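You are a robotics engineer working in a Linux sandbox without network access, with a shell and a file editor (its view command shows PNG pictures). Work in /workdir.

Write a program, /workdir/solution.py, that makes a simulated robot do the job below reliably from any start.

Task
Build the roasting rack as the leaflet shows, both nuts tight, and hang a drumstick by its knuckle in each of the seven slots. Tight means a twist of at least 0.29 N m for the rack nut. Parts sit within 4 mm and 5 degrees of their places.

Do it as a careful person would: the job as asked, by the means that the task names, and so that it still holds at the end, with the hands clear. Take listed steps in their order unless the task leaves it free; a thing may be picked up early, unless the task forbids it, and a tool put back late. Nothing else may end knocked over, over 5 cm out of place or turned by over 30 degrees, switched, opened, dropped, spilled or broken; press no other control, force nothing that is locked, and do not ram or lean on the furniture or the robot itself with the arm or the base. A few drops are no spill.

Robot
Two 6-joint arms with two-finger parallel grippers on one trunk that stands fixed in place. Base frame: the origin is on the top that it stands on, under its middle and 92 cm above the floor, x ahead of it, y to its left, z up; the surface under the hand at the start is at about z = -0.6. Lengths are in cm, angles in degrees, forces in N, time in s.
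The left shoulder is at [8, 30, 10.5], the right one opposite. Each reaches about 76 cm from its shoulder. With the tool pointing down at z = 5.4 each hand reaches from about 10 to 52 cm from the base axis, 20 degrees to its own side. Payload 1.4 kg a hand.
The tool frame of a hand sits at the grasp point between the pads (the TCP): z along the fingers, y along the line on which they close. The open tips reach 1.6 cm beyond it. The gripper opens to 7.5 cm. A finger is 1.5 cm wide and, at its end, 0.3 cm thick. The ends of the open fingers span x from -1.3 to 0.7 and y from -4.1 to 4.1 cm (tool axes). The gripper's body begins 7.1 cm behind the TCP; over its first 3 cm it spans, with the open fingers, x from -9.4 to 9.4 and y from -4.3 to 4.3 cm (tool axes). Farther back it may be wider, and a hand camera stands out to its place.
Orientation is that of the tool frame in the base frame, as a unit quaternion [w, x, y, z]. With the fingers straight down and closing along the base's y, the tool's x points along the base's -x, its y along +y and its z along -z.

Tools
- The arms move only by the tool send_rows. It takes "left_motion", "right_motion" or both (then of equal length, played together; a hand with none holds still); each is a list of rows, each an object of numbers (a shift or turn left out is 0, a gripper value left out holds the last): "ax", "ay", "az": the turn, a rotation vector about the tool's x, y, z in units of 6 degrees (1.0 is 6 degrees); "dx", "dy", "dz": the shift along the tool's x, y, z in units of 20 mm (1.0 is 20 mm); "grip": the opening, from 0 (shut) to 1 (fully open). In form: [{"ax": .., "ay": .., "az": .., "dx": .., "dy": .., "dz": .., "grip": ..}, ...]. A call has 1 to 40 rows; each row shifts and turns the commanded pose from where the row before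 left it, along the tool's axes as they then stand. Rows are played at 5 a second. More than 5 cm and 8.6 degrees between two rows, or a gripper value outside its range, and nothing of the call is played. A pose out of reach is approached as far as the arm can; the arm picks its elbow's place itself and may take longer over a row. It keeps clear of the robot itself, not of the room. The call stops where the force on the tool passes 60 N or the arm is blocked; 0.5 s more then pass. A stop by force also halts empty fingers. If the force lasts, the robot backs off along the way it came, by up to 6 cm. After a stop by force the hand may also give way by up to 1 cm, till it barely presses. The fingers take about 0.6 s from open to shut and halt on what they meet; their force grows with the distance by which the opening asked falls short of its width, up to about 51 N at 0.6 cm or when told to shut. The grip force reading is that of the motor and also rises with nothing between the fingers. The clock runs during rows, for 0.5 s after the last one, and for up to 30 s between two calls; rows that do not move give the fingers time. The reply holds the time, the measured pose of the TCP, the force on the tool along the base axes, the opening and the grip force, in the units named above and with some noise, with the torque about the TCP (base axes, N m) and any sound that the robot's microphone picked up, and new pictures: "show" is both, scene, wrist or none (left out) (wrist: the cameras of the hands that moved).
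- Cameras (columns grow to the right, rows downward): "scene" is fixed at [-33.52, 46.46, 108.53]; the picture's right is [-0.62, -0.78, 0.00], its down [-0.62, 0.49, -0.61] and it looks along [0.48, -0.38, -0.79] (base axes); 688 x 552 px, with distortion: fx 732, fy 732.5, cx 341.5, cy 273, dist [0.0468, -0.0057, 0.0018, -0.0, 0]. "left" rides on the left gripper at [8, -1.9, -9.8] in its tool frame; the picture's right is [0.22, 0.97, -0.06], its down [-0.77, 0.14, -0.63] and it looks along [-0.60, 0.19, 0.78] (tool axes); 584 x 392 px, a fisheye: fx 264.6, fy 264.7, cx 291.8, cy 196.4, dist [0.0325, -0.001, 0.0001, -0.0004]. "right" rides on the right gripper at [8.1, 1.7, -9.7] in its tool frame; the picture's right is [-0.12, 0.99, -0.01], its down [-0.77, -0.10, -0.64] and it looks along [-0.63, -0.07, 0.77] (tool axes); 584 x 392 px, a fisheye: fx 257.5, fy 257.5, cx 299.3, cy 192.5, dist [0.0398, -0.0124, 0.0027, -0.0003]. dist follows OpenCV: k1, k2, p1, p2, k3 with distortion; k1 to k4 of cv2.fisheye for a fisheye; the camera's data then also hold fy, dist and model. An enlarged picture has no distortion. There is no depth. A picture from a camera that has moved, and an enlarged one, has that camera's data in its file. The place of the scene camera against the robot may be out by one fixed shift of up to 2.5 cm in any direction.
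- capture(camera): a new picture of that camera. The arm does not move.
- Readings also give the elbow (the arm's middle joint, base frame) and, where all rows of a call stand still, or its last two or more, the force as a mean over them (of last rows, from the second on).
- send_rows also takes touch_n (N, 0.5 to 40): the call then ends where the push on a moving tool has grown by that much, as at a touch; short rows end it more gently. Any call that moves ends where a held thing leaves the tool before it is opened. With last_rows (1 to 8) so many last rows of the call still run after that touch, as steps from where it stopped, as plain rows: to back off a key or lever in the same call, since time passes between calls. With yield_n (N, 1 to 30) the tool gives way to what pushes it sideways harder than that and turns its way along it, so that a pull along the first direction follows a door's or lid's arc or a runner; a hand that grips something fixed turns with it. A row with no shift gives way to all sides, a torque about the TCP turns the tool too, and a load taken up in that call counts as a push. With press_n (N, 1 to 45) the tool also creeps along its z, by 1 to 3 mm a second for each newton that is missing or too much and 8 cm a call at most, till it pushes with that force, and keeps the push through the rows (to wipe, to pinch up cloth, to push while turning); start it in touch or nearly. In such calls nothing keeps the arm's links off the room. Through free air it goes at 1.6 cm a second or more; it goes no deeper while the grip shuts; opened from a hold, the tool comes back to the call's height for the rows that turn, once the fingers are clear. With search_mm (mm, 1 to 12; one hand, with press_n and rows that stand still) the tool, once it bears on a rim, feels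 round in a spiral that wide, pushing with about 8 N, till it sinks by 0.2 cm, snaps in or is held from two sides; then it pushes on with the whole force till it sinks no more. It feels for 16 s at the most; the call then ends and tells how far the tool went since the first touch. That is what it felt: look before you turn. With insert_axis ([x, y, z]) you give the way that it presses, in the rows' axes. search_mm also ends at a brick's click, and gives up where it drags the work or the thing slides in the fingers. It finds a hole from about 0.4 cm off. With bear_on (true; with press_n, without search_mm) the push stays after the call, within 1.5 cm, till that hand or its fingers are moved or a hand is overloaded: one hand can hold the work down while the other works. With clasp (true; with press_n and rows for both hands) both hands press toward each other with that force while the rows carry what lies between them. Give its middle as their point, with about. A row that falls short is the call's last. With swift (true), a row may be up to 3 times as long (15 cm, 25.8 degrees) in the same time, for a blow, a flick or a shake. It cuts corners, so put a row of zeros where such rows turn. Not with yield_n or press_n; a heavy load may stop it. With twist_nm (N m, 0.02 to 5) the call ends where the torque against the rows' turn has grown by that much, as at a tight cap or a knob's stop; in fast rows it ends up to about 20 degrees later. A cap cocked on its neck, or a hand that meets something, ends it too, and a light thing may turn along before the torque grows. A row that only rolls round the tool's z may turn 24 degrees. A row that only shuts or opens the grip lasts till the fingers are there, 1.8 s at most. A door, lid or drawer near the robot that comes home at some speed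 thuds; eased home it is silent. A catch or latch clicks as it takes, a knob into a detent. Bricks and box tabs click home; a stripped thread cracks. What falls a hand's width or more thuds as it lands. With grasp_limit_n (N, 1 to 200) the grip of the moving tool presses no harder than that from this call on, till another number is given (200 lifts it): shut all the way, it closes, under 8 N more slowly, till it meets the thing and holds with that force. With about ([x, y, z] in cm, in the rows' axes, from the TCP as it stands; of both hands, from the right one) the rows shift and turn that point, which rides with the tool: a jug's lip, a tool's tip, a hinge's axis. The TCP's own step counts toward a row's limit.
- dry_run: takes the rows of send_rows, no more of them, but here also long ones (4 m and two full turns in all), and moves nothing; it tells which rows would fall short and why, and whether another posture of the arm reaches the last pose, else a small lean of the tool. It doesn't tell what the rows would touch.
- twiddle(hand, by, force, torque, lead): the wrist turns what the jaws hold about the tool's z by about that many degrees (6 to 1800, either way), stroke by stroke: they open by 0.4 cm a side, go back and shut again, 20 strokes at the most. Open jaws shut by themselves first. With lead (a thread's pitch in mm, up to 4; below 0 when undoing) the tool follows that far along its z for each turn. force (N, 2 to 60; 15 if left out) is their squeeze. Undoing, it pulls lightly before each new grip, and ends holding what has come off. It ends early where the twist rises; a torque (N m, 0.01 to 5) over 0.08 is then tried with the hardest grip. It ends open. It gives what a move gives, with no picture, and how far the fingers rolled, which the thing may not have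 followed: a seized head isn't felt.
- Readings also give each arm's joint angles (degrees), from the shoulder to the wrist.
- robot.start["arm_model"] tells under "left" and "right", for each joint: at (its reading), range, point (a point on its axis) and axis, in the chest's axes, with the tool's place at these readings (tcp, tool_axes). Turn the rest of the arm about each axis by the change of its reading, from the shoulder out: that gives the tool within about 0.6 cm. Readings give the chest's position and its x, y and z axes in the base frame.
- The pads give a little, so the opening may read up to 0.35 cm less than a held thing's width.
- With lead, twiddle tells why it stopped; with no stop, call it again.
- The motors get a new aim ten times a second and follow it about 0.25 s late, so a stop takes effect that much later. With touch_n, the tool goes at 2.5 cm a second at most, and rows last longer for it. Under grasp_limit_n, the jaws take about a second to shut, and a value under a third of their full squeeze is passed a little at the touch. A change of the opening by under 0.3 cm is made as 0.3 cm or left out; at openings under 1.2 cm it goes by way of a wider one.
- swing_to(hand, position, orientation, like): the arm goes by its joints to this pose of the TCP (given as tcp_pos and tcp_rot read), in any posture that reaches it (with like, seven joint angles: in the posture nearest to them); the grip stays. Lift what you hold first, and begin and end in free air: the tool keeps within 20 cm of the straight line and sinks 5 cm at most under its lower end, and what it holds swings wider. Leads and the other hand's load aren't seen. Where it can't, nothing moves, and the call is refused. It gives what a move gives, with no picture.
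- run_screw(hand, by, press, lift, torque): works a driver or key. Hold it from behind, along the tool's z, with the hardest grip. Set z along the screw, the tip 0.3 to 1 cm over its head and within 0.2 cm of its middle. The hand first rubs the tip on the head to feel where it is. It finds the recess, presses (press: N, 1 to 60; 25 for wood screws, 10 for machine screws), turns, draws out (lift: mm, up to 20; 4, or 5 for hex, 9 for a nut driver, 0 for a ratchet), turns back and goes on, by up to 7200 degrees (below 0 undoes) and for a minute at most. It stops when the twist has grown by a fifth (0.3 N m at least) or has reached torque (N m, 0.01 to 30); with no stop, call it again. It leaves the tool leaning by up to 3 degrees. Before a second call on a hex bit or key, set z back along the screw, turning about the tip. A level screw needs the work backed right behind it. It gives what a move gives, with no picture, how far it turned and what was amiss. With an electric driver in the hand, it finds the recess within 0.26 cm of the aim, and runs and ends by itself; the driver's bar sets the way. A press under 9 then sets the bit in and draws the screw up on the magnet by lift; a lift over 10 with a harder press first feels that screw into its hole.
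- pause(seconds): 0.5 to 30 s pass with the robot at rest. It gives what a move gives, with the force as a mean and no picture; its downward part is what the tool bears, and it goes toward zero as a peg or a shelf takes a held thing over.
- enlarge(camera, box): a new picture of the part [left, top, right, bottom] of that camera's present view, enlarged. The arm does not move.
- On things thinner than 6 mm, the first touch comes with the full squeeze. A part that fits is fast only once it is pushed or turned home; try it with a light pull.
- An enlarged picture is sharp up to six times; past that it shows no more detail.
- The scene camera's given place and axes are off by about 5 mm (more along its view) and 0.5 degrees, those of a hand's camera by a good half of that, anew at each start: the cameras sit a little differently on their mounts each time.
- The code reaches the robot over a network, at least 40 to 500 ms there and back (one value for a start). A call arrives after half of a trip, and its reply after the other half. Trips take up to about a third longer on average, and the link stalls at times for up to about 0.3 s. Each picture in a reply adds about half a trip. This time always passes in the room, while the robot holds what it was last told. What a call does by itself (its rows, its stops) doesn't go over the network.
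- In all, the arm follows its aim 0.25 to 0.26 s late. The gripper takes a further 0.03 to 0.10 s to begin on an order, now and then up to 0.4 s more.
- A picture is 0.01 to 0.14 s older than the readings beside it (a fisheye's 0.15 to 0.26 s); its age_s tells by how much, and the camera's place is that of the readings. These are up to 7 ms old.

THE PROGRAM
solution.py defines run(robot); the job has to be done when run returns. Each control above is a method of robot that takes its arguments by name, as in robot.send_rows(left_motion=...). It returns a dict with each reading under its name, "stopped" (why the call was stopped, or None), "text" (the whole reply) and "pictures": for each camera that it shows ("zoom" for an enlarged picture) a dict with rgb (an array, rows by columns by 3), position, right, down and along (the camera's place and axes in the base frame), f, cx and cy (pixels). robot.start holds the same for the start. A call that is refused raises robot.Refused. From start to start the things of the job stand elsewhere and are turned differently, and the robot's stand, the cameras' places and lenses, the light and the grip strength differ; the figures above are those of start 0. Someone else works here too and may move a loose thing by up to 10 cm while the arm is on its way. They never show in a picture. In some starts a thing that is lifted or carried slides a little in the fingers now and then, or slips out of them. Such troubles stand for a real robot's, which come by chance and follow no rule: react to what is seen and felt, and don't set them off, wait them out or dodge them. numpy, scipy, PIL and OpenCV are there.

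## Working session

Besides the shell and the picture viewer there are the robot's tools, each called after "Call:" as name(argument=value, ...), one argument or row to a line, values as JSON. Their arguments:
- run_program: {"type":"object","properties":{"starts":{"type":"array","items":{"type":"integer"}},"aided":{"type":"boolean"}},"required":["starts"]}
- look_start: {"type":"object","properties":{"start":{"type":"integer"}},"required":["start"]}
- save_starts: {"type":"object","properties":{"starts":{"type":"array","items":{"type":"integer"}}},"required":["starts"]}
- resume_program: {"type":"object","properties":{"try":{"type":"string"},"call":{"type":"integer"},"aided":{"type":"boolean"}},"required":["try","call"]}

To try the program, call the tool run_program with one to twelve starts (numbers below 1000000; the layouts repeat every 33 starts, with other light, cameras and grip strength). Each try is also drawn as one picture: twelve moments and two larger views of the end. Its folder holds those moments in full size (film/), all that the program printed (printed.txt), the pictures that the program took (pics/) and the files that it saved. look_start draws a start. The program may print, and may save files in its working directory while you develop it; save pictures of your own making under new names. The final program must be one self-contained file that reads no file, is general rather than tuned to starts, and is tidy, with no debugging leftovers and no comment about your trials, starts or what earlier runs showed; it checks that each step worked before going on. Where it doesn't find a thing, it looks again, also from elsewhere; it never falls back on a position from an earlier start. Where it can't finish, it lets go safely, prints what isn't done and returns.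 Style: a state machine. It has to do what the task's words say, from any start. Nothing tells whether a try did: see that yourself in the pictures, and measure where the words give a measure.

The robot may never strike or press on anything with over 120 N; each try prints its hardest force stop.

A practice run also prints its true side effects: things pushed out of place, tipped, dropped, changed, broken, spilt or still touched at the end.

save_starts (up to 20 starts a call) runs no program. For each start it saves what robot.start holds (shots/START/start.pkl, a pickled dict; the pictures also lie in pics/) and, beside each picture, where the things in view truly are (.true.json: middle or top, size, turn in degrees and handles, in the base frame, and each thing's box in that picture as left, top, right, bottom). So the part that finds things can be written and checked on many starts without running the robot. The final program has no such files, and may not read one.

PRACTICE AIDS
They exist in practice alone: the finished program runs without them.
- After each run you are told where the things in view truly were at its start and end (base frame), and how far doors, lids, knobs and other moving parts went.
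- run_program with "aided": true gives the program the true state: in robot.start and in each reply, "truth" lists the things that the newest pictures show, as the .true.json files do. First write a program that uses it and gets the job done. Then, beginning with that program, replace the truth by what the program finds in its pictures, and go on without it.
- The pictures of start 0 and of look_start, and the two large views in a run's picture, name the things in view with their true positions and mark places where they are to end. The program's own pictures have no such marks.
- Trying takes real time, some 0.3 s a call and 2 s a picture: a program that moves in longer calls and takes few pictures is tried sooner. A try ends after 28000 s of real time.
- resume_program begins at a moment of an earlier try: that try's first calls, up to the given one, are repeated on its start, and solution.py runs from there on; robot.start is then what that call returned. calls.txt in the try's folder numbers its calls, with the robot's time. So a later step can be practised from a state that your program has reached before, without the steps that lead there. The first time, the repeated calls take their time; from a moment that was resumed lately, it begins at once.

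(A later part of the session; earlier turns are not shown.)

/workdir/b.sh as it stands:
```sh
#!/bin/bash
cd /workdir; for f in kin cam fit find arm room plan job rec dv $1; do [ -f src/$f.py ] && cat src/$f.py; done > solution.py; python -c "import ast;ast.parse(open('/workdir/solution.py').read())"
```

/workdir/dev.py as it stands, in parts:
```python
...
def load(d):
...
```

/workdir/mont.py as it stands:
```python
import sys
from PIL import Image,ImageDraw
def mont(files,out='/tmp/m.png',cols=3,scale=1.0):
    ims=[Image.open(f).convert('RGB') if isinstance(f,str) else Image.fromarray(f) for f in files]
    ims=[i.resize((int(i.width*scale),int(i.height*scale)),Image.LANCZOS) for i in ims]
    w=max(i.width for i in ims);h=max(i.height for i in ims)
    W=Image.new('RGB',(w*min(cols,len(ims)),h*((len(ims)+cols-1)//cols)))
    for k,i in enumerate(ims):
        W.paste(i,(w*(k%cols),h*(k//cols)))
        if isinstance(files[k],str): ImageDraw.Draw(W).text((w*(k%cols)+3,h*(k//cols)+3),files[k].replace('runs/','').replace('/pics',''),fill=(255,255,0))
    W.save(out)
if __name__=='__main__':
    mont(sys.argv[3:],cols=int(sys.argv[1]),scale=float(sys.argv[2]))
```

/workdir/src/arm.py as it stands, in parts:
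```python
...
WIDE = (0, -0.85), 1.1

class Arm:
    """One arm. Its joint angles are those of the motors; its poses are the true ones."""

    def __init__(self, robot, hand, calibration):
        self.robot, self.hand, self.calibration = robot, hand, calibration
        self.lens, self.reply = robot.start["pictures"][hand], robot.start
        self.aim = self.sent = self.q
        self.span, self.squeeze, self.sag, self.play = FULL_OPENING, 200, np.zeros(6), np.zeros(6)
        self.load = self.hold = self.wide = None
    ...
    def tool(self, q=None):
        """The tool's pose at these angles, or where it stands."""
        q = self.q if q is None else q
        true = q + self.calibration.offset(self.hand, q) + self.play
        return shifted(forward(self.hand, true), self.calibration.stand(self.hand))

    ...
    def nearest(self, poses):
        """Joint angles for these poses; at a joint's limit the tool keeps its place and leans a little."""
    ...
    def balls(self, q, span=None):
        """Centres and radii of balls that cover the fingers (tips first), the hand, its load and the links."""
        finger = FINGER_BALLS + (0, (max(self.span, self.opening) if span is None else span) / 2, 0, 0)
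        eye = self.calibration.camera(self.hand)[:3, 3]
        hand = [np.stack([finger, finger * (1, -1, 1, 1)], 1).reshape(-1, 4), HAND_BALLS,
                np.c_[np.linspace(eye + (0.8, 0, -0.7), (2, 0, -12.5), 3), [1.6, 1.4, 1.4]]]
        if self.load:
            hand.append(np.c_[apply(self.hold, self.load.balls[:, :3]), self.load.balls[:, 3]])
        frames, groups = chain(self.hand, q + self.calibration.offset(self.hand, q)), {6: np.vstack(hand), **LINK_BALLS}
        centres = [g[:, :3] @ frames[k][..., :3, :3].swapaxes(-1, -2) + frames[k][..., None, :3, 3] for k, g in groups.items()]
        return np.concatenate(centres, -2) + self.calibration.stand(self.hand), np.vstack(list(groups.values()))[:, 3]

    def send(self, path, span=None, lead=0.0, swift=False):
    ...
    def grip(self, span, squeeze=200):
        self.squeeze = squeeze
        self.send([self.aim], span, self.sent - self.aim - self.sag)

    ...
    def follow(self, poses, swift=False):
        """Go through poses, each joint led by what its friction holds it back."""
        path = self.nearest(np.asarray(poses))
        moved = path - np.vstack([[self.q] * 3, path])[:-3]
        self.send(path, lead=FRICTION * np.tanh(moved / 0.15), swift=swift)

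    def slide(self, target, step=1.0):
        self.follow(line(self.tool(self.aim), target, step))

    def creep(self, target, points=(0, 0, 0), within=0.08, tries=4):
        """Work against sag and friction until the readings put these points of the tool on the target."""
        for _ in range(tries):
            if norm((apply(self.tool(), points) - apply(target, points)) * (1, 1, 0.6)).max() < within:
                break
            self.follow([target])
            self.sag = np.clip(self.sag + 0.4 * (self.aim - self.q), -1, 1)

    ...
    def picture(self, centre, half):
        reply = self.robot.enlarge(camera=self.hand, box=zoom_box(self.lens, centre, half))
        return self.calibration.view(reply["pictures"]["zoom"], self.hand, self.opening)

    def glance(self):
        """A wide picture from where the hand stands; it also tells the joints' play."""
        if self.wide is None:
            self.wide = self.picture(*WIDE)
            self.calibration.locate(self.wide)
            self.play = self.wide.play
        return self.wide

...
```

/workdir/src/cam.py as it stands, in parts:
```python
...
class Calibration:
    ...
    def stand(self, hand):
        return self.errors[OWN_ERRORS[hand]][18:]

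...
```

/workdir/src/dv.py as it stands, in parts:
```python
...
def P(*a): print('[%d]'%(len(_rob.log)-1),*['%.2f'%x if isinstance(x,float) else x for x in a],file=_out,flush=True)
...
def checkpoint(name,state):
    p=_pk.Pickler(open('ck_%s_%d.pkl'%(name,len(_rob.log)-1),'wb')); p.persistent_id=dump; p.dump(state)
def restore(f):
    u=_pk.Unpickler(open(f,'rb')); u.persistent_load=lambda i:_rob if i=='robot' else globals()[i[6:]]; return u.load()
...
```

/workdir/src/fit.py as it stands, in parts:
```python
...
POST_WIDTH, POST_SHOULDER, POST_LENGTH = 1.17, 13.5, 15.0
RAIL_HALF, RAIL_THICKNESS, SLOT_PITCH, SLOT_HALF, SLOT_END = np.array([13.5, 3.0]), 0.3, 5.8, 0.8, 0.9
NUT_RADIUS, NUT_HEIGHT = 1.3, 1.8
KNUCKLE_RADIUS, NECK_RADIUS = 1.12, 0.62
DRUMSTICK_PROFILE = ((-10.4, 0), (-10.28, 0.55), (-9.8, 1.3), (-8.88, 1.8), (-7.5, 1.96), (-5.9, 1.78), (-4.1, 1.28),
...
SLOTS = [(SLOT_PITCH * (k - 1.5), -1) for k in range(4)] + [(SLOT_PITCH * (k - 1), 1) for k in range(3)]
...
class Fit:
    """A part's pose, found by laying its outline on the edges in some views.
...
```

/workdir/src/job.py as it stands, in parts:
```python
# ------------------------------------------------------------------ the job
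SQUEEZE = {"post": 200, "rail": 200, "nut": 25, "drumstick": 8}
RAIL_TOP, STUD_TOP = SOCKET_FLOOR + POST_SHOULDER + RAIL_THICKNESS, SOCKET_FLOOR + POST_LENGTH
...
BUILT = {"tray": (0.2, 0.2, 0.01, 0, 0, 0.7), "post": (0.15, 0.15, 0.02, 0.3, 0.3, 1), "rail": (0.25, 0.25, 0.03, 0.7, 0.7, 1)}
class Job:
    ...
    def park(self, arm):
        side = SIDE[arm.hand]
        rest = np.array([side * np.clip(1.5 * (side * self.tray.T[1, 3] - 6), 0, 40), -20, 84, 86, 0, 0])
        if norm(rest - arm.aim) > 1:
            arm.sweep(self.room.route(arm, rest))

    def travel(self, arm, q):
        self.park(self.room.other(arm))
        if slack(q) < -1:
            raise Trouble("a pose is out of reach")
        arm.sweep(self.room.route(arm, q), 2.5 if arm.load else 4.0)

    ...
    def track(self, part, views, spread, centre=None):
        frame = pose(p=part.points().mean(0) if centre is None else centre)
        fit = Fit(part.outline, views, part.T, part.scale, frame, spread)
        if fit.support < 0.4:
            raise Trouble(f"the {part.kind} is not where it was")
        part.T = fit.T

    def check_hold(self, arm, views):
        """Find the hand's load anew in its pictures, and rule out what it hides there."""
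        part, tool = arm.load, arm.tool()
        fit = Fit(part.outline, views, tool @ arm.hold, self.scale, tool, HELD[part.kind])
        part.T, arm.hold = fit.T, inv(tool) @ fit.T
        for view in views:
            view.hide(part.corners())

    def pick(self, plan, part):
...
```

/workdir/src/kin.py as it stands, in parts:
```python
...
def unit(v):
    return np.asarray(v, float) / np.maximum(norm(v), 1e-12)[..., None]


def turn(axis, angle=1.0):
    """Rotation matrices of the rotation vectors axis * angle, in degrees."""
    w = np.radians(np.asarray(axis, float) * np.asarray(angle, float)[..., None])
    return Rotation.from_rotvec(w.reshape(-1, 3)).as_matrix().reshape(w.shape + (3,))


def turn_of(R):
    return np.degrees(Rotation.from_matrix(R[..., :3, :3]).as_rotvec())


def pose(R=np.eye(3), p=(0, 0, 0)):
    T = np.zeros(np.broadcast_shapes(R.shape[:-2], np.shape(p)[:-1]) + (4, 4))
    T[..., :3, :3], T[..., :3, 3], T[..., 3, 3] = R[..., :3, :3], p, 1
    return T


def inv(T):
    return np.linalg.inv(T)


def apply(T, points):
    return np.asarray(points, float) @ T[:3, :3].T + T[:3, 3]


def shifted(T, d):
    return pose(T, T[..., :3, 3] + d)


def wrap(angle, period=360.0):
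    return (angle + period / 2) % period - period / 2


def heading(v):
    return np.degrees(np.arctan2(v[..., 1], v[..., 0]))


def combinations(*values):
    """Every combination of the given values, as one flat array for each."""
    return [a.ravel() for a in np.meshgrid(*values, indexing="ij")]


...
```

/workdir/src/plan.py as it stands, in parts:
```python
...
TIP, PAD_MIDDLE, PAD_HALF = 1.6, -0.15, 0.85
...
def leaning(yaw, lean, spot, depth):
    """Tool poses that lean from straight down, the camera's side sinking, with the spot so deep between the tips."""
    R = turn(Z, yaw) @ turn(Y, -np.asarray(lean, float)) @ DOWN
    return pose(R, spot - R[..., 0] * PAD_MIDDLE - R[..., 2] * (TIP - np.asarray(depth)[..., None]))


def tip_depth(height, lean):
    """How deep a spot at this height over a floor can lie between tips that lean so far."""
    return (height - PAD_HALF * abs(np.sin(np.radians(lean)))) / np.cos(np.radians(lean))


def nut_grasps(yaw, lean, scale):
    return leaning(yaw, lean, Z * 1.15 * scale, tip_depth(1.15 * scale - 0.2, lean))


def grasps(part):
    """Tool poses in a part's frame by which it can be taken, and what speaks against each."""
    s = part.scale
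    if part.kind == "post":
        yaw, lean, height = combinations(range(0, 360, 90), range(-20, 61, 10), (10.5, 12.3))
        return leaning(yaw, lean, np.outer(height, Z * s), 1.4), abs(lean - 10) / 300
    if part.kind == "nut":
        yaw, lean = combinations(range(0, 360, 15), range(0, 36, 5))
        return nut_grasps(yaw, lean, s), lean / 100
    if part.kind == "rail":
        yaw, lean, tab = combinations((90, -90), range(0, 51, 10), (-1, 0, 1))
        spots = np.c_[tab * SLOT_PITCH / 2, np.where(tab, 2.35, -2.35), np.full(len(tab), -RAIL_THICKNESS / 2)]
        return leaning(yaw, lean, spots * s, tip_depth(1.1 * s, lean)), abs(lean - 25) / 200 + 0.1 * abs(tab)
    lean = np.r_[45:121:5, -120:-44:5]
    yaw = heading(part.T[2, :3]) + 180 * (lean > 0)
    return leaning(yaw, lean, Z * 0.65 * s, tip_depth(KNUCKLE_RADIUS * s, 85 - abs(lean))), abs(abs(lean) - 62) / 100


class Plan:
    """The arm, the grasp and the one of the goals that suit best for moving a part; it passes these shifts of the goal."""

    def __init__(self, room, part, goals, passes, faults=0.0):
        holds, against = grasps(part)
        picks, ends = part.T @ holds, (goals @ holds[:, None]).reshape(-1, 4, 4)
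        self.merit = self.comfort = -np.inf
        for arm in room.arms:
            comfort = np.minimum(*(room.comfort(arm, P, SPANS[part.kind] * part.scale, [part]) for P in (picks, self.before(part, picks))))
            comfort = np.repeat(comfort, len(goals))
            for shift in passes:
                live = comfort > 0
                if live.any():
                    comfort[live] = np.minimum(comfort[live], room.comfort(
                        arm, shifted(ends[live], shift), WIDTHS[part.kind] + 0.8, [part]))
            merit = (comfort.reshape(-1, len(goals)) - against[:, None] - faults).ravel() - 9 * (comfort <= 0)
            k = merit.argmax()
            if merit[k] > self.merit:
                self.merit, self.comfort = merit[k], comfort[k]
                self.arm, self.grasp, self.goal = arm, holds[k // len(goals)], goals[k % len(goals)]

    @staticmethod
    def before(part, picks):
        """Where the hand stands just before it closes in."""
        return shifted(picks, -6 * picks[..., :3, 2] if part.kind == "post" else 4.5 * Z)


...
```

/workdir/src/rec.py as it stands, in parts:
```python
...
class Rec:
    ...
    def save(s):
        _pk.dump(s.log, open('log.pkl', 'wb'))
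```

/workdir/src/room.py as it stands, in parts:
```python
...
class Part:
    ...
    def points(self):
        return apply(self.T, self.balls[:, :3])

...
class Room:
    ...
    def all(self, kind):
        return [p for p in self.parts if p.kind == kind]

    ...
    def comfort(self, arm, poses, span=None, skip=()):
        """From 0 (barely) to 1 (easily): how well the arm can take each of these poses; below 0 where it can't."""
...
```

```bash
cd /workdir && ls runs/016_start0/ | grep pkl | tr '\n' ' '; grep -v fit runs/016_start0/out.txt | tail -n +4 | cut -c1-170 | tail -85; tail -3 runs/016_start0/out.txt
```

```text
ck_nut_20.pkl ck_s0_46.pkl ck_s10_142.pkl ck_s11_151.pkl ck_s12_161.pkl ck_s13_171.pkl ck_s14_180.pkl ck_s15_191.pkl ck_s1_55.pkl ck_s2_64.pkl ck_s3_75.pkl ck_s4_85.pkl ck_s5_94.pkl ck_s6_103.pkl ck_s7_113.pkl ck_s8_122.pkl ck_s9_132.pkl log.pkl [48]    turn -180 2.47 [-0.02  0.07 -0.7 ] [-1.29  0.5  -0.34] [0.8 0.  4.3] [-0.02  0.07  0.04]
[49]    turn -220 2.47 [ 0.13  0.18 -0.72] [-1.    0.62 -0.32] [ 0.3 -0.9  3.4] [-0.02  0.02  0.07]
[50]    turn -260 2.47 [ 0.2   0.1  -0.75] [-1.38  1.05 -0.48] [-0.9 -1.   5.2] [-0.05 -0.02  0.1 ]
[51]    turn -300 2.47 [ 0.22  0.06 -0.76] [-1.03  0.73 -0.31] [-1.3 -3.   2.7] [-0.08 -0.07  0.08]
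[55] stroke 1 nut [11.78 -0.11  0.51] [ 0.   -0.02 -0.64]
[57]    turn -180 2.43 [-0.08  0.05 -0.87] [-0.88  0.16 -0.38] [1.4 0.1 3.8] [-0.09  0.07  0.05]
[58]    turn -220 2.43 [ 0.03  0.06 -0.92] [-1.23  0.56 -0.39] [-0.7 -0.6  2.6] [-0.04  0.05  0.08]
[59]    turn -260 2.43 [ 0.17  0.04 -0.93] [-1.09  0.71 -0.14] [-0.6 -1.4  5.1] [-0.04 -0.09  0.07]
[60]    turn -300 2.43 [ 0.2  -0.08 -0.94] [-0.47  0.64 -0.39] [-1.1 -0.4  4. ] [-0.07 -0.08  0.06]
[64] stroke 2 nut [11.79 -0.1   0.56] [ 0.02 -0.09 -0.68]
[66]    turn -180 2.47 [-0.1   0.09 -0.88] [-0.91  0.61  0.  ] [1.4 0.5 2. ] [0.02 0.04 0.08]
[67]    turn -220 2.47 [ 0.13  0.14 -0.89] [-1.27  0.7  -0.36] [1.2 1.1 5. ] [-0.06 -0.03  0.04]
[68]    turn -260 2.47 [ 0.31  0.14 -0.92] [-0.74  0.71 -0.46] [-0.9 -0.4  3.9] [-0.04 -0.08  0.09]
[69]    turn -300 2.47 [ 0.34 -0.03 -0.92] [-0.69  1.02 -0.32] [-0.8 -1.4  0.3] [-0.06  0.    0.07]
[75] stroke 3 nut [11.74 -0.07  0.43] [ 0.03 -0.03 -0.69]
[77]    turn -180 2.47 [-0.    0.02 -0.94] [-1.07  0.61 -0.49] [1.3 0.4 2.9] [-0.02 -0.01  0.06]
[78]    turn -220 2.47 [ 0.18 -0.   -0.96] [-0.87  0.83 -0.34] [0.2 1.1 5.6] [-0.08  0.04  0.08]
[79]    turn -260 2.47 [ 0.2  -0.06 -0.97] [-0.63  0.83 -0.21] [ 0.6 -1.4  4.8] [-0.09 -0.02  0.09]
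[80]    turn -300 2.47 [ 0.14 -0.12 -0.99] [-0.36  0.55 -0.38] [ 0.5 -2.8  2. ] [-0.01 -0.05  0.09]
[85] stroke 4 nut [11.73 -0.07  0.37] [ 0.04 -0.03 -0.72]
[87]    turn -180 2.43 [ 0.01 -0.09 -0.95] [-0.73  0.45 -0.14] [ 0.9 -0.3  2.7] [-0.04  0.01  0.07]
[88]    turn -220 2.43 [ 0.11 -0.06 -0.97] [-0.66  0.95 -0.13] [ 1.  -1.7  2.3] [ 0.01 -0.01  0.11]
[89]    turn -260 2.43 [ 0.2  -0.12 -0.99] [-0.33  0.76 -0.39] [-0.1 -4.1  3.2] [-0.07 -0.08  0.08]
[90]    turn -300 2.43 [ 0.14 -0.16 -0.98] [-0.16  0.75 -0.47] [-0.7 -1.7  3.8] [-0.1  -0.02  0.08]
[94] stroke 5 nut [11.71 -0.07  0.32] [ 0.02 -0.1  -0.76]
[96]    turn -180 2.47 [-0.08  0.17 -1.05] [-1.13  0.57 -0.29] [ 1.2 -0.5  2.4] [0.01 0.07 0.08]
[97]    turn -220 2.47 [ 0.21  0.13 -1.05] [-0.94  0.76 -0.4 ] [1.6 1.5 4.3] [-0.05 -0.02  0.09]
[98]    turn -260 2.47 [ 0.26  0.03 -1.09] [-0.58  0.95 -0.1 ] [-1.2 -1.7  2.9] [-0.04 -0.05  0.08]
[99]    turn -300 2.47 [ 0.21 -0.14 -1.1 ] [-0.29  0.68 -0.4 ] [-0.7 -3.4  1.4] [-0.02  0.    0.06]
[103] stroke 6 nut [11.74 -0.04  0.32] [ 0.14 -0.07 -0.8 ]
[105]    turn -180 2.48 [ 0.02  0.21 -1.04] [-0.99  0.24 -0.47] [3.1 1.4 5.2] [-0.08  0.06  0.07]
[106]    turn -220 2.48 [ 0.14  0.28 -1.09] [-1.3   0.8  -0.19] [ 0.2 -0.6  0.6] [-0.01  0.02  0.05]
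[107]    turn -260 2.48 [ 0.39  0.27 -1.11] [-1.22  0.89 -0.21] [ 1.1 -0.9  3.3] [-0.04 -0.03  0.08]
[108]    turn -300 2.48 [ 0.4   0.13 -1.12] [-0.81  1.29 -0.28] [-0.6 -2.8  2.4] [-0.05  0.01  0.07]
[113] stroke 7 nut [11.77 -0.05  0.24] [ 0.06 -0.06 -0.81]
[115]    turn -180 2.45 [-0.05  0.04 -1.15] [-0.96  0.37 -0.27] [1.6 0.8 4.8] [-0.08  0.05  0.09]
[116]    turn -220 2.45 [ 0.1  -0.   -1.17] [-0.61  0.58 -0.27] [1.4 1.1 3.4] [-0.09  0.03  0.09]
[117]    turn -260 2.45 [ 0.13 -0.05 -1.19] [-0.55  0.37 -0.4 ] [-0.6 -2.9  1.7] [-0.05 -0.04  0.08]
[118]    turn -300 2.45 [ 0.07 -0.12 -1.19] [-0.42  0.45 -0.21] [ 0.4 -1.6  3. ] [-0.03  0.03  0.05]
[122] stroke 8 nut [11.77 -0.07  0.24] [ 0.08 -0.11 -0.87]
[124]    turn -180 2.47 [ 0.01  0.13 -1.22] [-0.87  0.12 -0.45] [1.5 1.7 4.7] [-0.02  0.02  0.03]
[125]    turn -220 2.47 [ 0.15  0.12 -1.25] [-1.33  0.76 -0.46] [1.  1.1 3.8] [-0.09  0.02  0.05]
[126]    turn -260 2.47 [ 0.27  0.09 -1.28] [-0.65  0.87 -0.06] [ 0.1 -0.5  3. ] [-0.05 -0.08  0.1 ]
[127]    turn -300 2.45 [ 0.22 -0.03 -1.29] [-0.43  0.48 -0.37] [-0.9 -1.6  2. ] [-0.02 -0.05  0.04]
[132] stroke 9 nut [11.71 -0.07  0.13] [ 0.08 -0.07 -0.9 ]
[134]    turn -180 2.48 [-0.01  0.11 -1.22] [-0.74  0.31 -0.34] [0.9 2.  4.3] [-0.05  0.05  0.06]
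[135]    turn -220 2.48 [ 0.11  0.06 -1.21] [-0.83  0.74 -0.32] [0.7 1.5 2.9] [-0.04  0.    0.1 ]
[136]    turn -260 2.48 [ 0.22 -0.02 -1.27] [-0.56  0.83 -0.1 ] [-0.6 -3.6  1.4] [-0.04  0.03  0.06]
[137]    turn -300 2.48 [ 0.08 -0.17 -1.27] [-0.16  0.73 -0.25] [ 0.3 -2.1  2.2] [-0.11 -0.03  0.06]
[142] stroke 10 nut [11.69 -0.05  0.08] [ 0.05 -0.06 -0.95]
[144]    turn -180 2.45 [ 0.04  0.05 -1.18] [-0.81  0.22 -0.32] [ 0.6 -0.3  1.4] [-0.05 -0.05  0.09]
[145]    turn -220 2.45 [ 0.11  0.04 -1.18] [-0.63  0.84 -0.27] [ 1.  -0.2  4.3] [-0.06 -0.01  0.06]
[146]    turn -260 2.45 [ 0.19 -0.04 -1.21] [-0.24  0.52 -0.39] [ 0.4 -0.9  2.3] [-0.08 -0.06  0.06]
[147]    turn -300 2.45 [ 0.12 -0.05 -1.21] [-0.35  0.41 -0.11] [-2.  -2.6  1.3] [-0.04 -0.05  0.04]
[151] stroke 11 nut [11.75 -0.06  0.14] [ 0.02 -0.12 -1.03]
[153]    turn -180 2.45 [-0.09  0.09 -1.31] [-0.74  0.21 -0.27] [1.2 1.  4.6] [-0.09  0.09  0.05]
[154]    turn -220 2.45 [ 0.08  0.11 -1.32] [-0.88  0.41 -0.34] [2.1 2.  1.3] [-0.05 -0.07  0.04]
[155]    turn -260 2.45 [ 0.15  0.1  -1.35] [-0.42  0.73  0.1 ] [-0.7 -1.5  2.9] [-0.02 -0.03  0.07]
[156]    turn -300 2.45 [ 0.15 -0.03 -1.35] [-0.16  0.77 -0.31] [-0.6 -3.   0.7] [ 0.04 -0.06  0.03]
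[161] stroke 12 nut [11.58 -0.05  0.08] [ 0.05 -0.04 -1.06]
[163]    turn -180 2.48 [ 0.15  0.15 -1.34] [-0.91  0.63 -0.1 ] [0.9 1.5 3.6] [-0.09 -0.02  0.07]
[164]    turn -220 2.48 [ 0.22  0.1  -1.35] [-0.83  0.76 -0.29] [ 0.9 -0.1  1.3] [-0.01 -0.05  0.06]
[165]    turn -260 2.48 [ 0.29 -0.   -1.39] [-0.54  0.85 -0.3 ] [-0.3 -2.8  1.6] [-0.06 -0.05  0.08]
[166]    turn -300 2.48 [ 0.22 -0.12 -1.39] [-0.25  0.41 -0.1 ] [ 1.1 -1.4  1.8] [-0.01  0.02  0.06]
[171] stroke 13 nut [11.72 -0.05  0.  ] [ 0.05 -0.02 -1.1 ]
[173]    turn -180 2.47 [ 0.    0.01 -1.42] [-0.72  0.29 -0.18] [1.8 1.3 3.9] [-0.07  0.03  0.05]
[174]    turn -220 2.47 [ 0.09 -0.03 -1.42] [-0.65  0.83 -0.12] [1.1 0.5 1.6] [-0.03 -0.02  0.05]
[175]    turn -260 2.47 [ 0.12 -0.05 -1.44] [-0.5   0.71 -0.37] [-0.5 -0.8  4.8] [-0.11 -0.05  0.1 ]
[176]    turn -300 2.47 [ 0.03 -0.13 -1.45] [-0.36  0.62 -0.44] [-0.1 -1.1  3.5] [-0.1   0.01  0.09]
[180] stroke 14 nut [11.74  0.06 -0.01] [ 0.1  -0.01 -1.15]
[182]    turn -180 2.43 [-0.04  0.17 -1.44] [-1.01  0.18 -0.33] [2.  1.1 3.9] [-0.05  0.09  0.08]
[183]    turn -220 2.43 [ 0.11  0.16 -1.45] [-1.08  0.49 -0.64] [ 0.1 -0.4  0.7] [-0.01  0.05  0.06]
[184]    turn -260 2.43 [ 0.22  0.18 -1.45] [-0.66  0.8  -0.21] [ 0. -2.  3.] [-0.08 -0.05  0.05]
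[185]    turn -300 2.43 [ 0.22  0.01 -1.46] [-0.57  0.99 -0.31] [-0.3 -1.7  3.8] [-0.09  0.03  0.1 ]
[191] stroke 15 nut [11.79  0.05 -0.1 ] [ 0.08 -0.   -1.19]
[193]    turn -180 2.45 [-0.02  0.03 -1.44] [-0.86  0.29 -0.31] [1.3 1.3 4.7] [-0.04  0.07  0.06]
[194]    turn -220 2.43 [ 0.17  0.13 -1.43] [-0.94  0.66 -0.82] [ 0.2 -1.3  1.7] [0.06 0.01 0.18]
[195]    turn -260 2.48 [ 0.16  0.02 -1.47] [-0.89  0.87 -0.81] [-0.3 -0.8  5.5] [-0.05  0.01  0.14]
[196]    turn -300 2.47 [-0.07 -0.08 -1.45] [-0.53  0.25 -1.21] [ 1.1 -1.2  4.6] [-0.12  0.05  0.23]
[198] Traceback (most recent call last):
  File "solution.py", line 1215, in run
    v=[a.glance(),a.look(nut.points(),3)]; J.track(rail,v,BUILT['rail']); J.track(tray,v,BUILT['tray'])
                                                                                  ^^^^
NameError: name 'tray' is not defined

                                                                                  ^^^^
NameError: name 'tray' is not defined
```

```bash
cd /workdir && grep -v fit runs/016_start0/out.txt | sed -n '4,22p' | cut -c1-150
cat > src/e12.py <<'E'

def run(robot):
    global _rob
    _rob=robot=Rec(robot)
    try:
        J,hi,lo,z=restore('/workdir/runs/016_start0/ck_s15_191.pkl'); room=J.room; s=J.scale
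        rail=J.rail; tray=J.tray; a=[a for a in room.arms if a.hand=='right'][0]; nut=a.load; post=min(room.all('post'),key=lambda p:p.T[1,3])
        c=post.at(0,0,POST_LENGTH)[:3,3]+(.05,0,0); G=nut_grasps(0,15,s); h0=heading(rail.T[:3,0]); z=-1.1
        def at(yaw,up=0): return pose(turn(Z,h0+np.asarray(yaw,float)),c+Z*(z+up))@G
        def rep(y): N=a.tool()@inv(G); P('   turn',y,'yaw %.1f'%wrap(heading(N[:3,0])-h0-hi),a.opening,N[:3,3]-c,turn_of(a.tool(a.aim)@inv(a.tool())),a.force,a.torque,[l for l in a.reply['text'].split('\n') if not l.startswith(('left','right','chest','clock'))])
        a.creep(at(hi)); a.grip(0,12); a.follow(at(np.linspace(hi,lo,9)[1:],-.5),True); rep(lo)
        a.grip(3.7); a.follow(at(np.linspace(lo,hi,8)[1:]),True); a.creep(at(hi),within=.1)
        a.grip(0,200); a.slide(at(hi,-2.2),.5); rep(0)
        for y in range(3,100,3):
            a.follow([at(hi-y,-2.2)]*2); rep(y)
            if y%15==0: v=[a.picture(*WIDE)]; Fit(tray.outline,v,tray.T,s,tray.T,(.5,.5,.01,0,0,3))
    except Exception: P(_tb.format_exc())
    finally: robot.save()
E
./b.sh e12
```

```text
[10] miss [-0.03  0.04  0.01] [ 0.5 -1.  -0.4] 4.48 sag [ 0.12 -0.11  0.12  0.03  0.08  0.04]
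[11] open 2.45 [ 0.44 -0.03 -0.02]
[13] hold [ 0.05  0.01 -0.09] [-0.23  0.23  0.04]
[27] above [-0.12  0.12  0.03] [ 0.01 -0.    1.  ]
[33] above [-0.02  0.03  0.17] [ 0.   -0.01  1.  ]
[34] below [ 0.01 -0.01 -0.61] [1.2 2.  3.7] [-0.06  0.08 -0.03]
[35] turn -170 [-0.08 -0.01 -0.61] [-0.33 -0.06 -0.22] [2.3 0.8 0.3] [0.   0.05 0.09]
[36] turn -200 [-0.02 -0.01 -0.65] [-0.49 -0.13 -0.45] [1.5 1.4 0.9] [-0.03  0.07  0.07]
[37] turn -230 [ 0.01  0.04 -0.66] [-0.47 -0.16 -0.39] [-0.4 -2.5  1.6] [-0.02  0.05  0.08]
[38] turn -260 [ 0.04  0.05 -0.67] [-0.47 -0.08 -0.31] [-1.  -2.1  0.5] [-0.01  0.06  0.07]
[39] turn -290 [ 0.08  0.02 -0.67] [-0.15 -0.11 -0.36] [-1.5 -1.2 -0.5] [-0.01 -0.03  0.03]
[40] turn -320 [ 0.06  0.05 -0.67] [-0.18  0.02 -0.05] [-0.1 -1.7 -0.7] [ 0.01 -0.01  0.  ]
[46] stroke 0 nut [11.75 -0.05  0.56] [ 0.05  0.05 -0.63]
[48]    turn -180 2.47 [-0.02  0.07 -0.7 ] [-1.29  0.5  -0.34] [0.8 0.  4.3] [-0.02  0.07  0.04]
[49]    turn -220 2.47 [ 0.13  0.18 -0.72] [-1.    0.62 -0.32] [ 0.3 -0.9  3.4] [-0.02  0.02  0.07]
[50]    turn -260 2.47 [ 0.2   0.1  -0.75] [-1.38  1.05 -0.48] [-0.9 -1.   5.2] [-0.05 -0.02  0.1 ]
[51]    turn -300 2.47 [ 0.22  0.06 -0.76] [-1.03  0.73 -0.31] [-1.3 -3.   2.7] [-0.08 -0.07  0.08]
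[55] stroke 1 nut [11.78 -0.11  0.51] [ 0.   -0.02 -0.64]
[57]    turn -180 2.43 [-0.08  0.05 -0.87] [-0.88  0.16 -0.38] [1.4 0.1 3.8] [-0.09  0.07  0.05]
```

Call:
resume_program(
  try="016_start0",
  call=508,
)

```text
start 0: the program ran to its end; ended at 631 s after 50 calls; force stops 0; side effects: roast nut is still touched; roast rail is still touched; picture: runs/017_start0/film.png
truly, at the start (base frame, cm): drip tray middle [19.9, 4.0, 0.8], turned -86.0 degrees; rack post middle [35.7, 14.2, 7.4], turned 99.0 degrees; rack post middle [40.1, -5.6, 7.4], turned 109.0 degrees; slotted rail middle [44.0, 5.9, 1.4], turned 98.0 degrees; chicken drumstick middle [19.0, 28.9, 1.7], turned -3.0 degrees; chicken drumstick middle [26.0, 29.9, 1.7], turned -157.0 degrees; chicken drumstick middle [33.1, 27.6, 1.7], turned -6.0 degrees; chicken drumstick middle [18.7, -21.8, 1.8], turned -28.0 degrees; chicken drumstick middle [27.4, -24.1, 1.8], turned 166.0 degrees; chicken drumstick middle [34.1, -22.9, 1.8], turned -168.0 degrees; chicken drumstick middle [42.5, -24.4, 1.8], turned -156.0 degrees; rack nut middle [35.1, 6.3, 1.0], turned -66.0 degrees; rack nut middle [36.4, 0.5, 1.0], turned 43.0 degrees; long chicken board middle [31.5, -22.6, -0.2], turned -93.0 degrees; short chicken board middle [26.0, 28.3, -0.3], turned -86.0 degrees; front left burner knob middle [26.5, -43.4, 0.1], turned to 0.0 degrees (shut 0.0, open 180.0)
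truly, at the end (base frame, cm): drip tray middle [22.8, 4.9, 0.8], turned -97.0 degrees; rack post middle [24.5, 16.6, 7.1], turned 83.0 degrees; rack post middle [21.4, -6.8, 7.0], turned 78.0 degrees; slotted rail middle [23.1, 4.8, 13.2], turned -98.0 degrees; chicken drumstick middle [19.0, 28.9, 1.7], turned -3.0 degrees; chicken drumstick middle [26.0, 29.9, 1.7], turned -157.0 degrees; chicken drumstick middle [33.1, 27.6, 1.7], turned -6.0 degrees; chicken drumstick middle [18.7, -21.8, 1.8], turned -28.0 degrees; chicken drumstick middle [27.4, -24.1, 1.8], turned 166.0 degrees; chicken drumstick middle [34.1, -22.9, 1.8], turned -168.0 degrees; chicken drumstick middle [42.5, -24.4, 1.8], turned -156.0 degrees; rack nut middle [35.1, 6.4, 1.0], turned -66.0 degrees; rack nut middle [21.4, -6.9, 14.0], turned -36.0 degrees; long chicken board middle [31.5, -22.6, -0.2], turned -93.0 degrees; rack parts board middle [41.0, 5.2, 0.7], turned -83.0 degrees; kettle lid middle [39.6, 53.9, 20.8], turned to -0.0 degrees (shut 0.0, open 82.0)
truly, parts that move: front left burner knob turns from 0 (shut) to 180 (open) degrees: 0 at the start, 0 to 0 on the way, 0 at the end; kettle lid turns from 0 (shut) to 82 (open) degrees: -0 at the start, -0 to -0 on the way, -0 at the end
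```

```bash
cd /workdir && cut -c1-190 runs/017_start0/out.txt
```

```text
[4]    turn -300 yaw -158.9 2.45 [-0.23  0.01 -1.2 ] [-0.38 -0.52 -1.1 ] [-0.6 -0.8  0.5] [-0.09  0.03  0.16] []
[11]    turn 0 yaw -0.4 2.41 [-0.18 -0.27 -1.17] [-2.1   1.34  0.38] [ 0.1  0.4 15.7] [-0.38  0.23  0.1 ] []
[12]    turn 3 yaw -2.9 2.41 [-0.14 -0.11 -1.23] [-2.24  1.23 -0.05] [ 0.3  0.  17.7] [-0.39  0.22  0.15] []
[13]    turn 6 yaw -5.9 2.39 [-0.13 -0.07 -1.27] [-2.11  1.09 -0.11] [ 0.2 -1.7 16. ] [-0.35  0.25  0.14] []
[14]    turn 9 yaw -8.2 2.39 [-0.1  -0.04 -1.27] [-2.23  1.1  -0.74] [-0.2 -1.3 16.2] [-0.18  0.27  0.22] []
[15]    turn 12 yaw -10.9 2.39 [-0.11 -0.03 -1.28] [-2.39  1.25 -1.1 ] [ 1.1 -0.6 17.7] [-0.19  0.24  0.26] []
[16]    turn 15 yaw -13.8 2.39 [-0.1  -0.03 -1.29] [-2.15  1.14 -1.22] [-0.1 -2.8 15.4] [-0.13  0.24  0.36] []
[17]   fit1 [] [19.89  3.79  0.03] d [ 0.03 -0.12  0.  ] [ 0.   -0.   -0.32] sup 0.74 0.50 23 -
[18]    turn 18 yaw -16.6 2.39 [-0.08 -0.06 -1.29] [-2.13  1.13 -1.34] [ 0.1 -2.9 16.4] [-0.17  0.22  0.34] []
[19]    turn 21 yaw -19.3 2.39 [-0.11 -0.04 -1.28] [-2.26  1.37 -1.68] [ 0.4 -1.8 16.9] [-0.18  0.22  0.39] []
[20]    turn 24 yaw -22.0 2.39 [-0.1  -0.05 -1.3 ] [-2.24  1.39 -1.97] [ 1.7 -1.6 17.2] [-0.15  0.22  0.42] []
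[21]    turn 27 yaw -24.7 2.38 [-0.11 -0.05 -1.3 ] [-2.    1.36 -2.31] [ 0.  -2.5 15.5] [-0.13  0.16  0.46] []
[22]    turn 30 yaw -27.7 2.39 [-0.12 -0.06 -1.32] [-2.18  1.46 -2.29] [ 0.1 -3.5 16.5] [-0.13  0.16  0.55] []
[23]   fit2 [] [19.97  3.77  0.03] d [ 0.05 -0.04  0.  ] [-0.    0.   -0.43] sup 0.46 0.34 37 -
[24]    turn 33 yaw -30.4 2.39 [-0.09 -0.06 -1.31] [-2.04  1.47 -2.55] [-0.1 -2.8 13.8] [-0.13  0.16  0.54] []
[25]    turn 36 yaw -32.6 2.39 [-0.03 -0.07 -1.32] [-1.99  1.44 -3.33] [ 0.1 -2.3 14.2] [-0.11  0.1   0.59] []
[26]    turn 39 yaw -35.5 2.39 [-0.02 -0.03 -1.32] [-2.05  1.57 -3.42] [ 0.4 -2.5 16. ] [-0.13  0.16  0.59] []
[27]    turn 42 yaw -38.7 2.39 [-0.02  0.14 -1.32] [-2.27  1.52 -3.3 ] [-0.2 -3.  15.6] [-0.13  0.12  0.62] []
[28]    turn 45 yaw -42.7 2.39 [ 0.12  0.58 -1.31] [-3.34  1.85 -2.2 ] [ 0.3 -1.6 15.5] [-0.13  0.12  0.36] []
[29]   fit3 [] [20.24  4.32  0.03] d [-0.47  0.27  0.  ] [-0.   -0.   -0.76] sup 0.52 0.29 31 -
[30]    turn 48 yaw -44.8 2.39 [ 0.15  0.56 -1.32] [-3.23  1.78 -3.17] [-0.1 -2.1 13.9] [-0.08  0.12  0.59] []
[31]    turn 51 yaw -47.7 2.41 [ 0.14  0.6  -1.34] [-3.39  1.87 -3.21] [ 0.  -1.2 14. ] [-0.11  0.1   0.52] []
[32]    turn 54 yaw -51.0 2.41 [ 0.18  0.62 -1.36] [-3.28  1.74 -2.95] [-0.5 -2.5 13.8] [-0.07  0.12  0.46] []
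[33]    turn 57 yaw -54.5 2.43 [ 0.16  0.59 -1.43] [-3.31  1.77 -2.51] [ 0.2 -1.3 14.2] [-0.06  0.14  0.41] []
[34]    turn 60 yaw -57.7 2.41 [ 0.17  0.66 -1.41] [-3.22  1.8  -2.22] [ 0.9 -1.6 11.5] [-0.08  0.07  0.34] []
[35]   fit4 [] [20.61  4.38  0.03] d [-0.51  0.64  0.  ] [-0.   -0.   -2.66] sup 0.60 0.36 30 -
[36]    turn 63 yaw -61.1 2.41 [ 0.28  0.64 -1.43] [-3.22  1.74 -1.86] [-0.4 -1.2 11.4] [-0.02  0.04  0.28] []
[37]    turn 66 yaw -64.4 2.39 [ 0.28  0.69 -1.47] [-3.18  1.6  -1.58] [-0.4 -1.3 12.1] [-0.04  0.07  0.23] []
[38]    turn 69 yaw -66.8 2.38 [ 0.25  0.76 -1.51] [-3.16  1.66 -2.18] [-0.1 -0.2 11.6] [-0.05  0.    0.31] []
[39]    turn 72 yaw -69.2 2.38 [ 0.36  0.7  -1.5 ] [-3.21  1.81 -2.83] [ 0.2 -1.2 12.2] [-0.1  -0.03  0.43] []
[40]    turn 75 yaw -71.6 2.38 [ 0.35  0.74 -1.5 ] [-3.42  2.01 -3.38] [-0.1 -1.  12.7] [-0.11 -0.06  0.48] []
[41]   fit5 [] [20.45  4.34  0.03] d [-0.48  0.48  0.  ] [-0.  -0.  -1.6] sup 0.39 0.24 46 -
[42]    turn 78 yaw -75.5 2.38 [ 0.47  0.94 -1.51] [-3.77  2.35 -2.55] [ 0.3 -0.4 11.7] [-0.21 -0.03  0.39] []
[43]    turn 81 yaw -78.0 2.38 [ 0.56  0.9  -1.5 ] [-3.72  2.57 -3.  ] [-0.1 -1.5 10.6] [-0.15 -0.04  0.5 ] []
[44]    turn 84 yaw -82.5 2.38 [ 0.66  1.02 -1.51] [-3.92  2.72 -1.47] [-0.7 -0.2 10.2] [-0.21  0.01  0.15] []
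[45]    turn 87 yaw -85.7 2.38 [ 0.71  1.03 -1.51] [-3.76  2.74 -1.27] [-1.4 -1.1 10.6] [-0.17 -0.06  0.18] []
[46]    turn 90 yaw -89.0 2.38 [ 0.69  1.03 -1.51] [-3.76  2.82 -0.98] [-1.  -1.4 14.3] [-0.3  -0.04  0.14] []
[47]   fit6 [] [20.23  4.73  0.03] d [-0.89  0.29 -0.  ] [-0.   -0.   -0.09] sup 0.37 0.18 46 -
[48]    turn 93 yaw -91.9 2.38 [ 0.73  0.96 -1.51] [-3.68  2.83 -1.14] [-0.3 -0.2 13.5] [-0.31 -0.11  0.14] []
[49]    turn 96 yaw -94.6 2.38 [ 0.71  0.95 -1.51] [-3.74  2.92 -1.41] [-0.2 -0.5 12.6] [-0.32 -0.1   0.18] []
[50]    turn 99 yaw -97.9 2.38 [ 0.74  0.91 -1.52] [-3.7   3.17 -1.13] [ 0.  -0.8 12.2] [-0.33 -0.08  0.19] []
```

```bash
cd /workdir && python mont.py 3 0.8 runs/017_start0/fit00[1-6].jpg; python - <<'E'
import pickle
b=pickle.load(open('/workdir/runs/017_start0/log.pkl','rb'))
print(set(k for r in b for k in r[2]))
print([r[2].get('right_finger_force') for r in b])
E
```

```text
{'left_joint angles', 'clock', 'right_tcp_pos', 'chest axes', 'left_ft_torque', 'left_elbow', 'right_wrist_force', 'right_mean force', 'pictures', "right joints allow a turn about the tool's z of", 'left_wrist_force', 'right_elbow', 'left_opening', 'left_tcp_rot', 'wall', 'chest position', 'right_opening', 'right_finger_force', 'right_joint angles', 'stopped', 'left_mean force', 'text', 'left_tcp_pos', 'right_ft_torque', '4.10 times; it has an f, cx and cy of its own', 'arm_model', 'right_tcp_rot', '1.03 times; it has an f, cx and cy of its own', 'left_finger_force'}
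[0.1, 0.1, 0.0, 11.4, 10.2, 0.0, 0.0, 0.1, 0.1, 0.0, 51.0, 50.7, 51.2, 51.3, 50.6, 50.8, 50.8, None, 51.1, 50.8, 51.2, 51.4, 51.2, None, 50.8, 50.9, 51.1, 51.1, 51.1, None, 50.9, 50.8, 51.0, 51.0, 51.1, None, 50.9, 50.6, 51.1, 50.8, 51.3, None, 51.2, 50.7, 51.4, 51.1, 51.0, None, 51.1, 50.9, 51.0]
```

View /tmp/m.png

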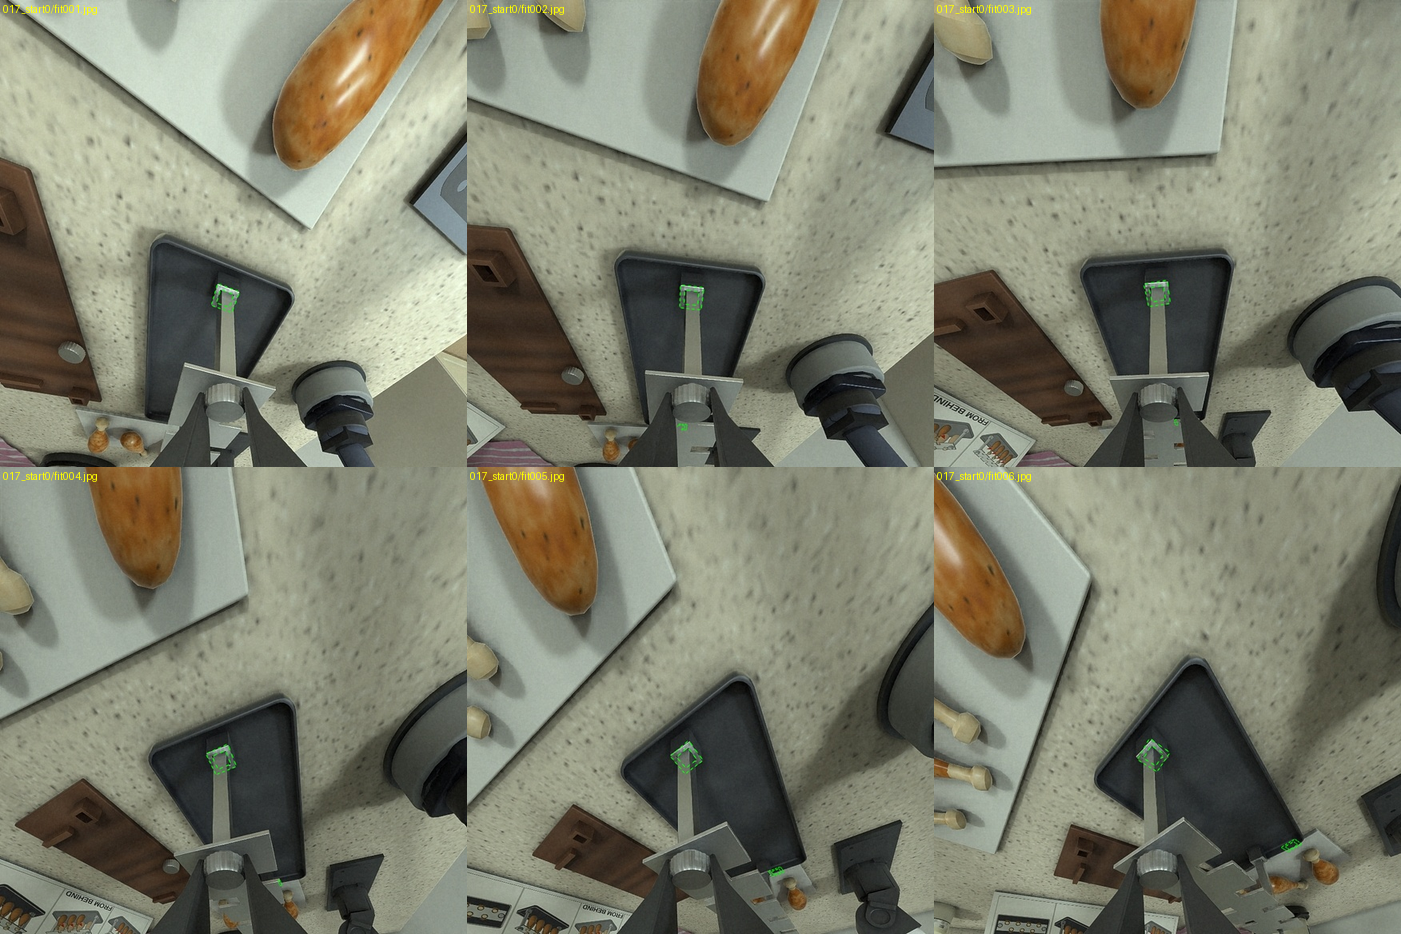

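```bash
cd /workdir
python - <<'E'
s=open('src/plan.py').read()
a=s.index("    lean = np.r_[45:121:5"); b=s.index("class Plan")
s=s[:a].replace('''    if part.kind == "rail":
        yaw, lean, tab = combinations((90, -90), range(0, 51, 10), (-1, 0, 1))
        spots = np.c_[tab * SLOT_PITCH / 2, np.where(tab, 2.35, -2.35), np.full(len(tab), -RAIL_THICKNESS / 2)]
        return''','''    yaw, lean, tab = combinations((90, -90), range(0, 51, 10), (-1, 0, 1))
    spots = np.c_[tab * SLOT_PITCH / 2, np.where(tab, 2.35, -2.35), np.full(len(tab), -RAIL_THICKNESS / 2)]
    return''')+"\n\n"+s[b:]
open('src/plan.py','w').write(s)
s=open('src/arm.py').read()
s=s.replace('''        return np.concatenate(centres, -2) + self.calibration.stand(self.hand), np.vstack(list(groups.values()))[:, 3]
''','''        radii = [g[:, 3] for g in groups.values()]
        if self.load and self.load.kind == "drumstick":
            hanging = dangle(frames[6], self.hold)
            centres.append(self.load.balls[:, :3] @ hanging[..., :3, :3].swapaxes(-1, -2) + hanging[..., None, :3, 3])
            radii.append(self.load.balls[:, 3])
        return np.concatenate(centres, -2) + self.calibration.stand(self.hand), np.concatenate(radii)
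''')
s=s.replace('''class Arm:''','''def dangle(tool, hold):
    """The pose into which a drumstick swings when its knuckle is held lightly."""
    y, knuckle = tool[..., :3, 1], (tool @ hold @ (0, 0, KNUCKLE_MIDDLE, 1))[..., :3]
    x = unit(np.cross(y, Z))
    return pose(np.stack([x, y, np.cross(x, y)], -1), knuckle - KNUCKLE_MIDDLE * np.cross(x, y))


class Arm:''')
open('src/arm.py','w').write(s)
s=open('src/fit.py').read()
s=s.replace("KNUCKLE_RADIUS, NECK_RADIUS = 1.12, 0.62","KNUCKLE_RADIUS, KNUCKLE_MIDDLE = 1.12, 0.62")
open('src/fit.py','w').write(s)
s=open('src/job.py').read()
s=s.replace('"drumstick": 8}','"drumstick": 4.5}')
open('src/job.py','w').write(s)
E
cat > src/e13.py <<'E'

def hang(J,d,slot):
    room,s,rail=J.room,J.scale,J.rail; x,side=slot
    def spot(out,up): return rail.at(x,side*(1.7+out),up+KNUCKLE_MIDDLE)[:3,3]
    K=d.at(0,0,KNUCKLE_MIDDLE)[:3,3]; best=None
    for a in room.arms:
        yaw,lean=combinations(heading(d.T[:3,2])+np.array([0,180]),range(-20,41,10)); picks=leaning(yaw,lean,K,np.minimum(tip_depth(1.05*s,lean),.8))
        cp=np.minimum(*[room.comfort(a,shifted(picks,Z*u),4.2*s,[d]) for u in (0,5)])
        y2,l2=combinations(heading(rail.T[:3,1])+np.arange(0,360,15),range(0,46,5))
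        cg=np.min([room.comfort(a,leaning(y2,l2,spot(o,u),.8),3.6*s,[d]) for o,u in ((0,.5),(0,4),(5,1.4))],0)
        m=np.minimum(cp[:,None],cg)-abs(lean[:,None]-l2)/200-abs(l2-15)/200-.1*abs(np.sin(np.radians(y2-heading(rail.T[:3,1]))))
        i,j=np.unravel_index(m.argmax(),m.shape)
        if best is None or m[i,j]>best[0]: best=m[i,j],a,picks[i],y2[j],l2[j],lean[i]
    m,a,pk,yaw,lean,l1=best; P('plan',slot,a.hand,m,l1,yaw,lean)
    pl=Plan.__new__(Plan); pl.arm=a; pl.grasp=inv(d.T)@pk
    for k in range(3):
        try:
            J.pick(pl,d); T=a.tool(); t=np.radians(np.arange(6,61,6)); ax=unit(d.T[:3,2]*(1,1,0))
            a.follow(shifted(T,9*(np.outer(np.cos(t)-1,ax)+np.outer(np.sin(t),Z)))); a.glance()
            a.slide(shifted(a.tool(a.aim),5*Z)); break
        except Trouble as t: P(t); a.load=None; a.slide(shifted(a.tool(),2*Z))
    def look(fresh=False):
        if fresh: a.hold=inv(a.tool())@dangle(a.tool(),a.hold)
        d.T=a.tool()@a.hold
        v=[a.glance(),a.look(d.points(),2.5)]; J.check_hold(a,v); P('held',a.opening,'tilt',turn_of(inv(dangle(a.tool(),a.hold))@d.T),apply(a.hold,Z*.6)); return v
    look(True)
    def tgt(out,up):
        T=leaning(yaw,lean,spot(out,up),.8); return shifted(T,spot(out,up)-apply(T@a.hold,Z*KNUCKLE_MIDDLE*s))
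    def see(f=False):
        v=look(f); J.track(rail,v,BUILT['rail'],spot(0,0)); P('neck',apply(inv(rail.T),d.at(0,0,-1.2)[:3,3])/s-(x,0,0),a.force)
    J.travel(a,a.nearest(tgt(5,1.4))); see(True)
    a.slide(tgt(2.3,1.3),.7); a.creep(tgt(2.3,1.3)); see()
    a.creep(tgt(2.3,1.3)); a.slide(tgt(0,1.3),.4); a.creep(tgt(0,1.3),tries=2); see()
    low=.8*math.cos(math.radians(lean))+PAD_HALF*math.sin(math.radians(lean))-KNUCKLE_MIDDLE+.05
    a.slide(tgt(0,low),.3); see()
    a.grip(3.6*s,4.5); a.load=None; a.slide(tgt(0,4),.7); d.T=rail.at(x,side*1.7,0)
    J.track(d,[a.look(d.points(),2)],(.15,.15,.1,2,2,0),spot(0,0)); P('hung',apply(inv(rail.T),d.T[:3,3])/s-(x,0,0))

def run(robot):
    global _rob
    _rob=robot=Rec(robot)
    try:
        J=restore('/workdir/runs/013_start0/ck_rail_40.pkl')
        D=sorted(J.room.all('drumstick'),key=lambda p:(p.T[1,3]>0,p.T[0,3]))
        for d,k in zip((4,5,0,1,6,2,3),range(7)):
            hang(J,D[d],SLOTS[k]); checkpoint('d%d'%k,J)
        for a in J.room.arms: J.park(a)
    except Exception: P(_tb.format_exc())
    finally: robot.save()
E
./b.sh e13
```

```text
(no output)
```

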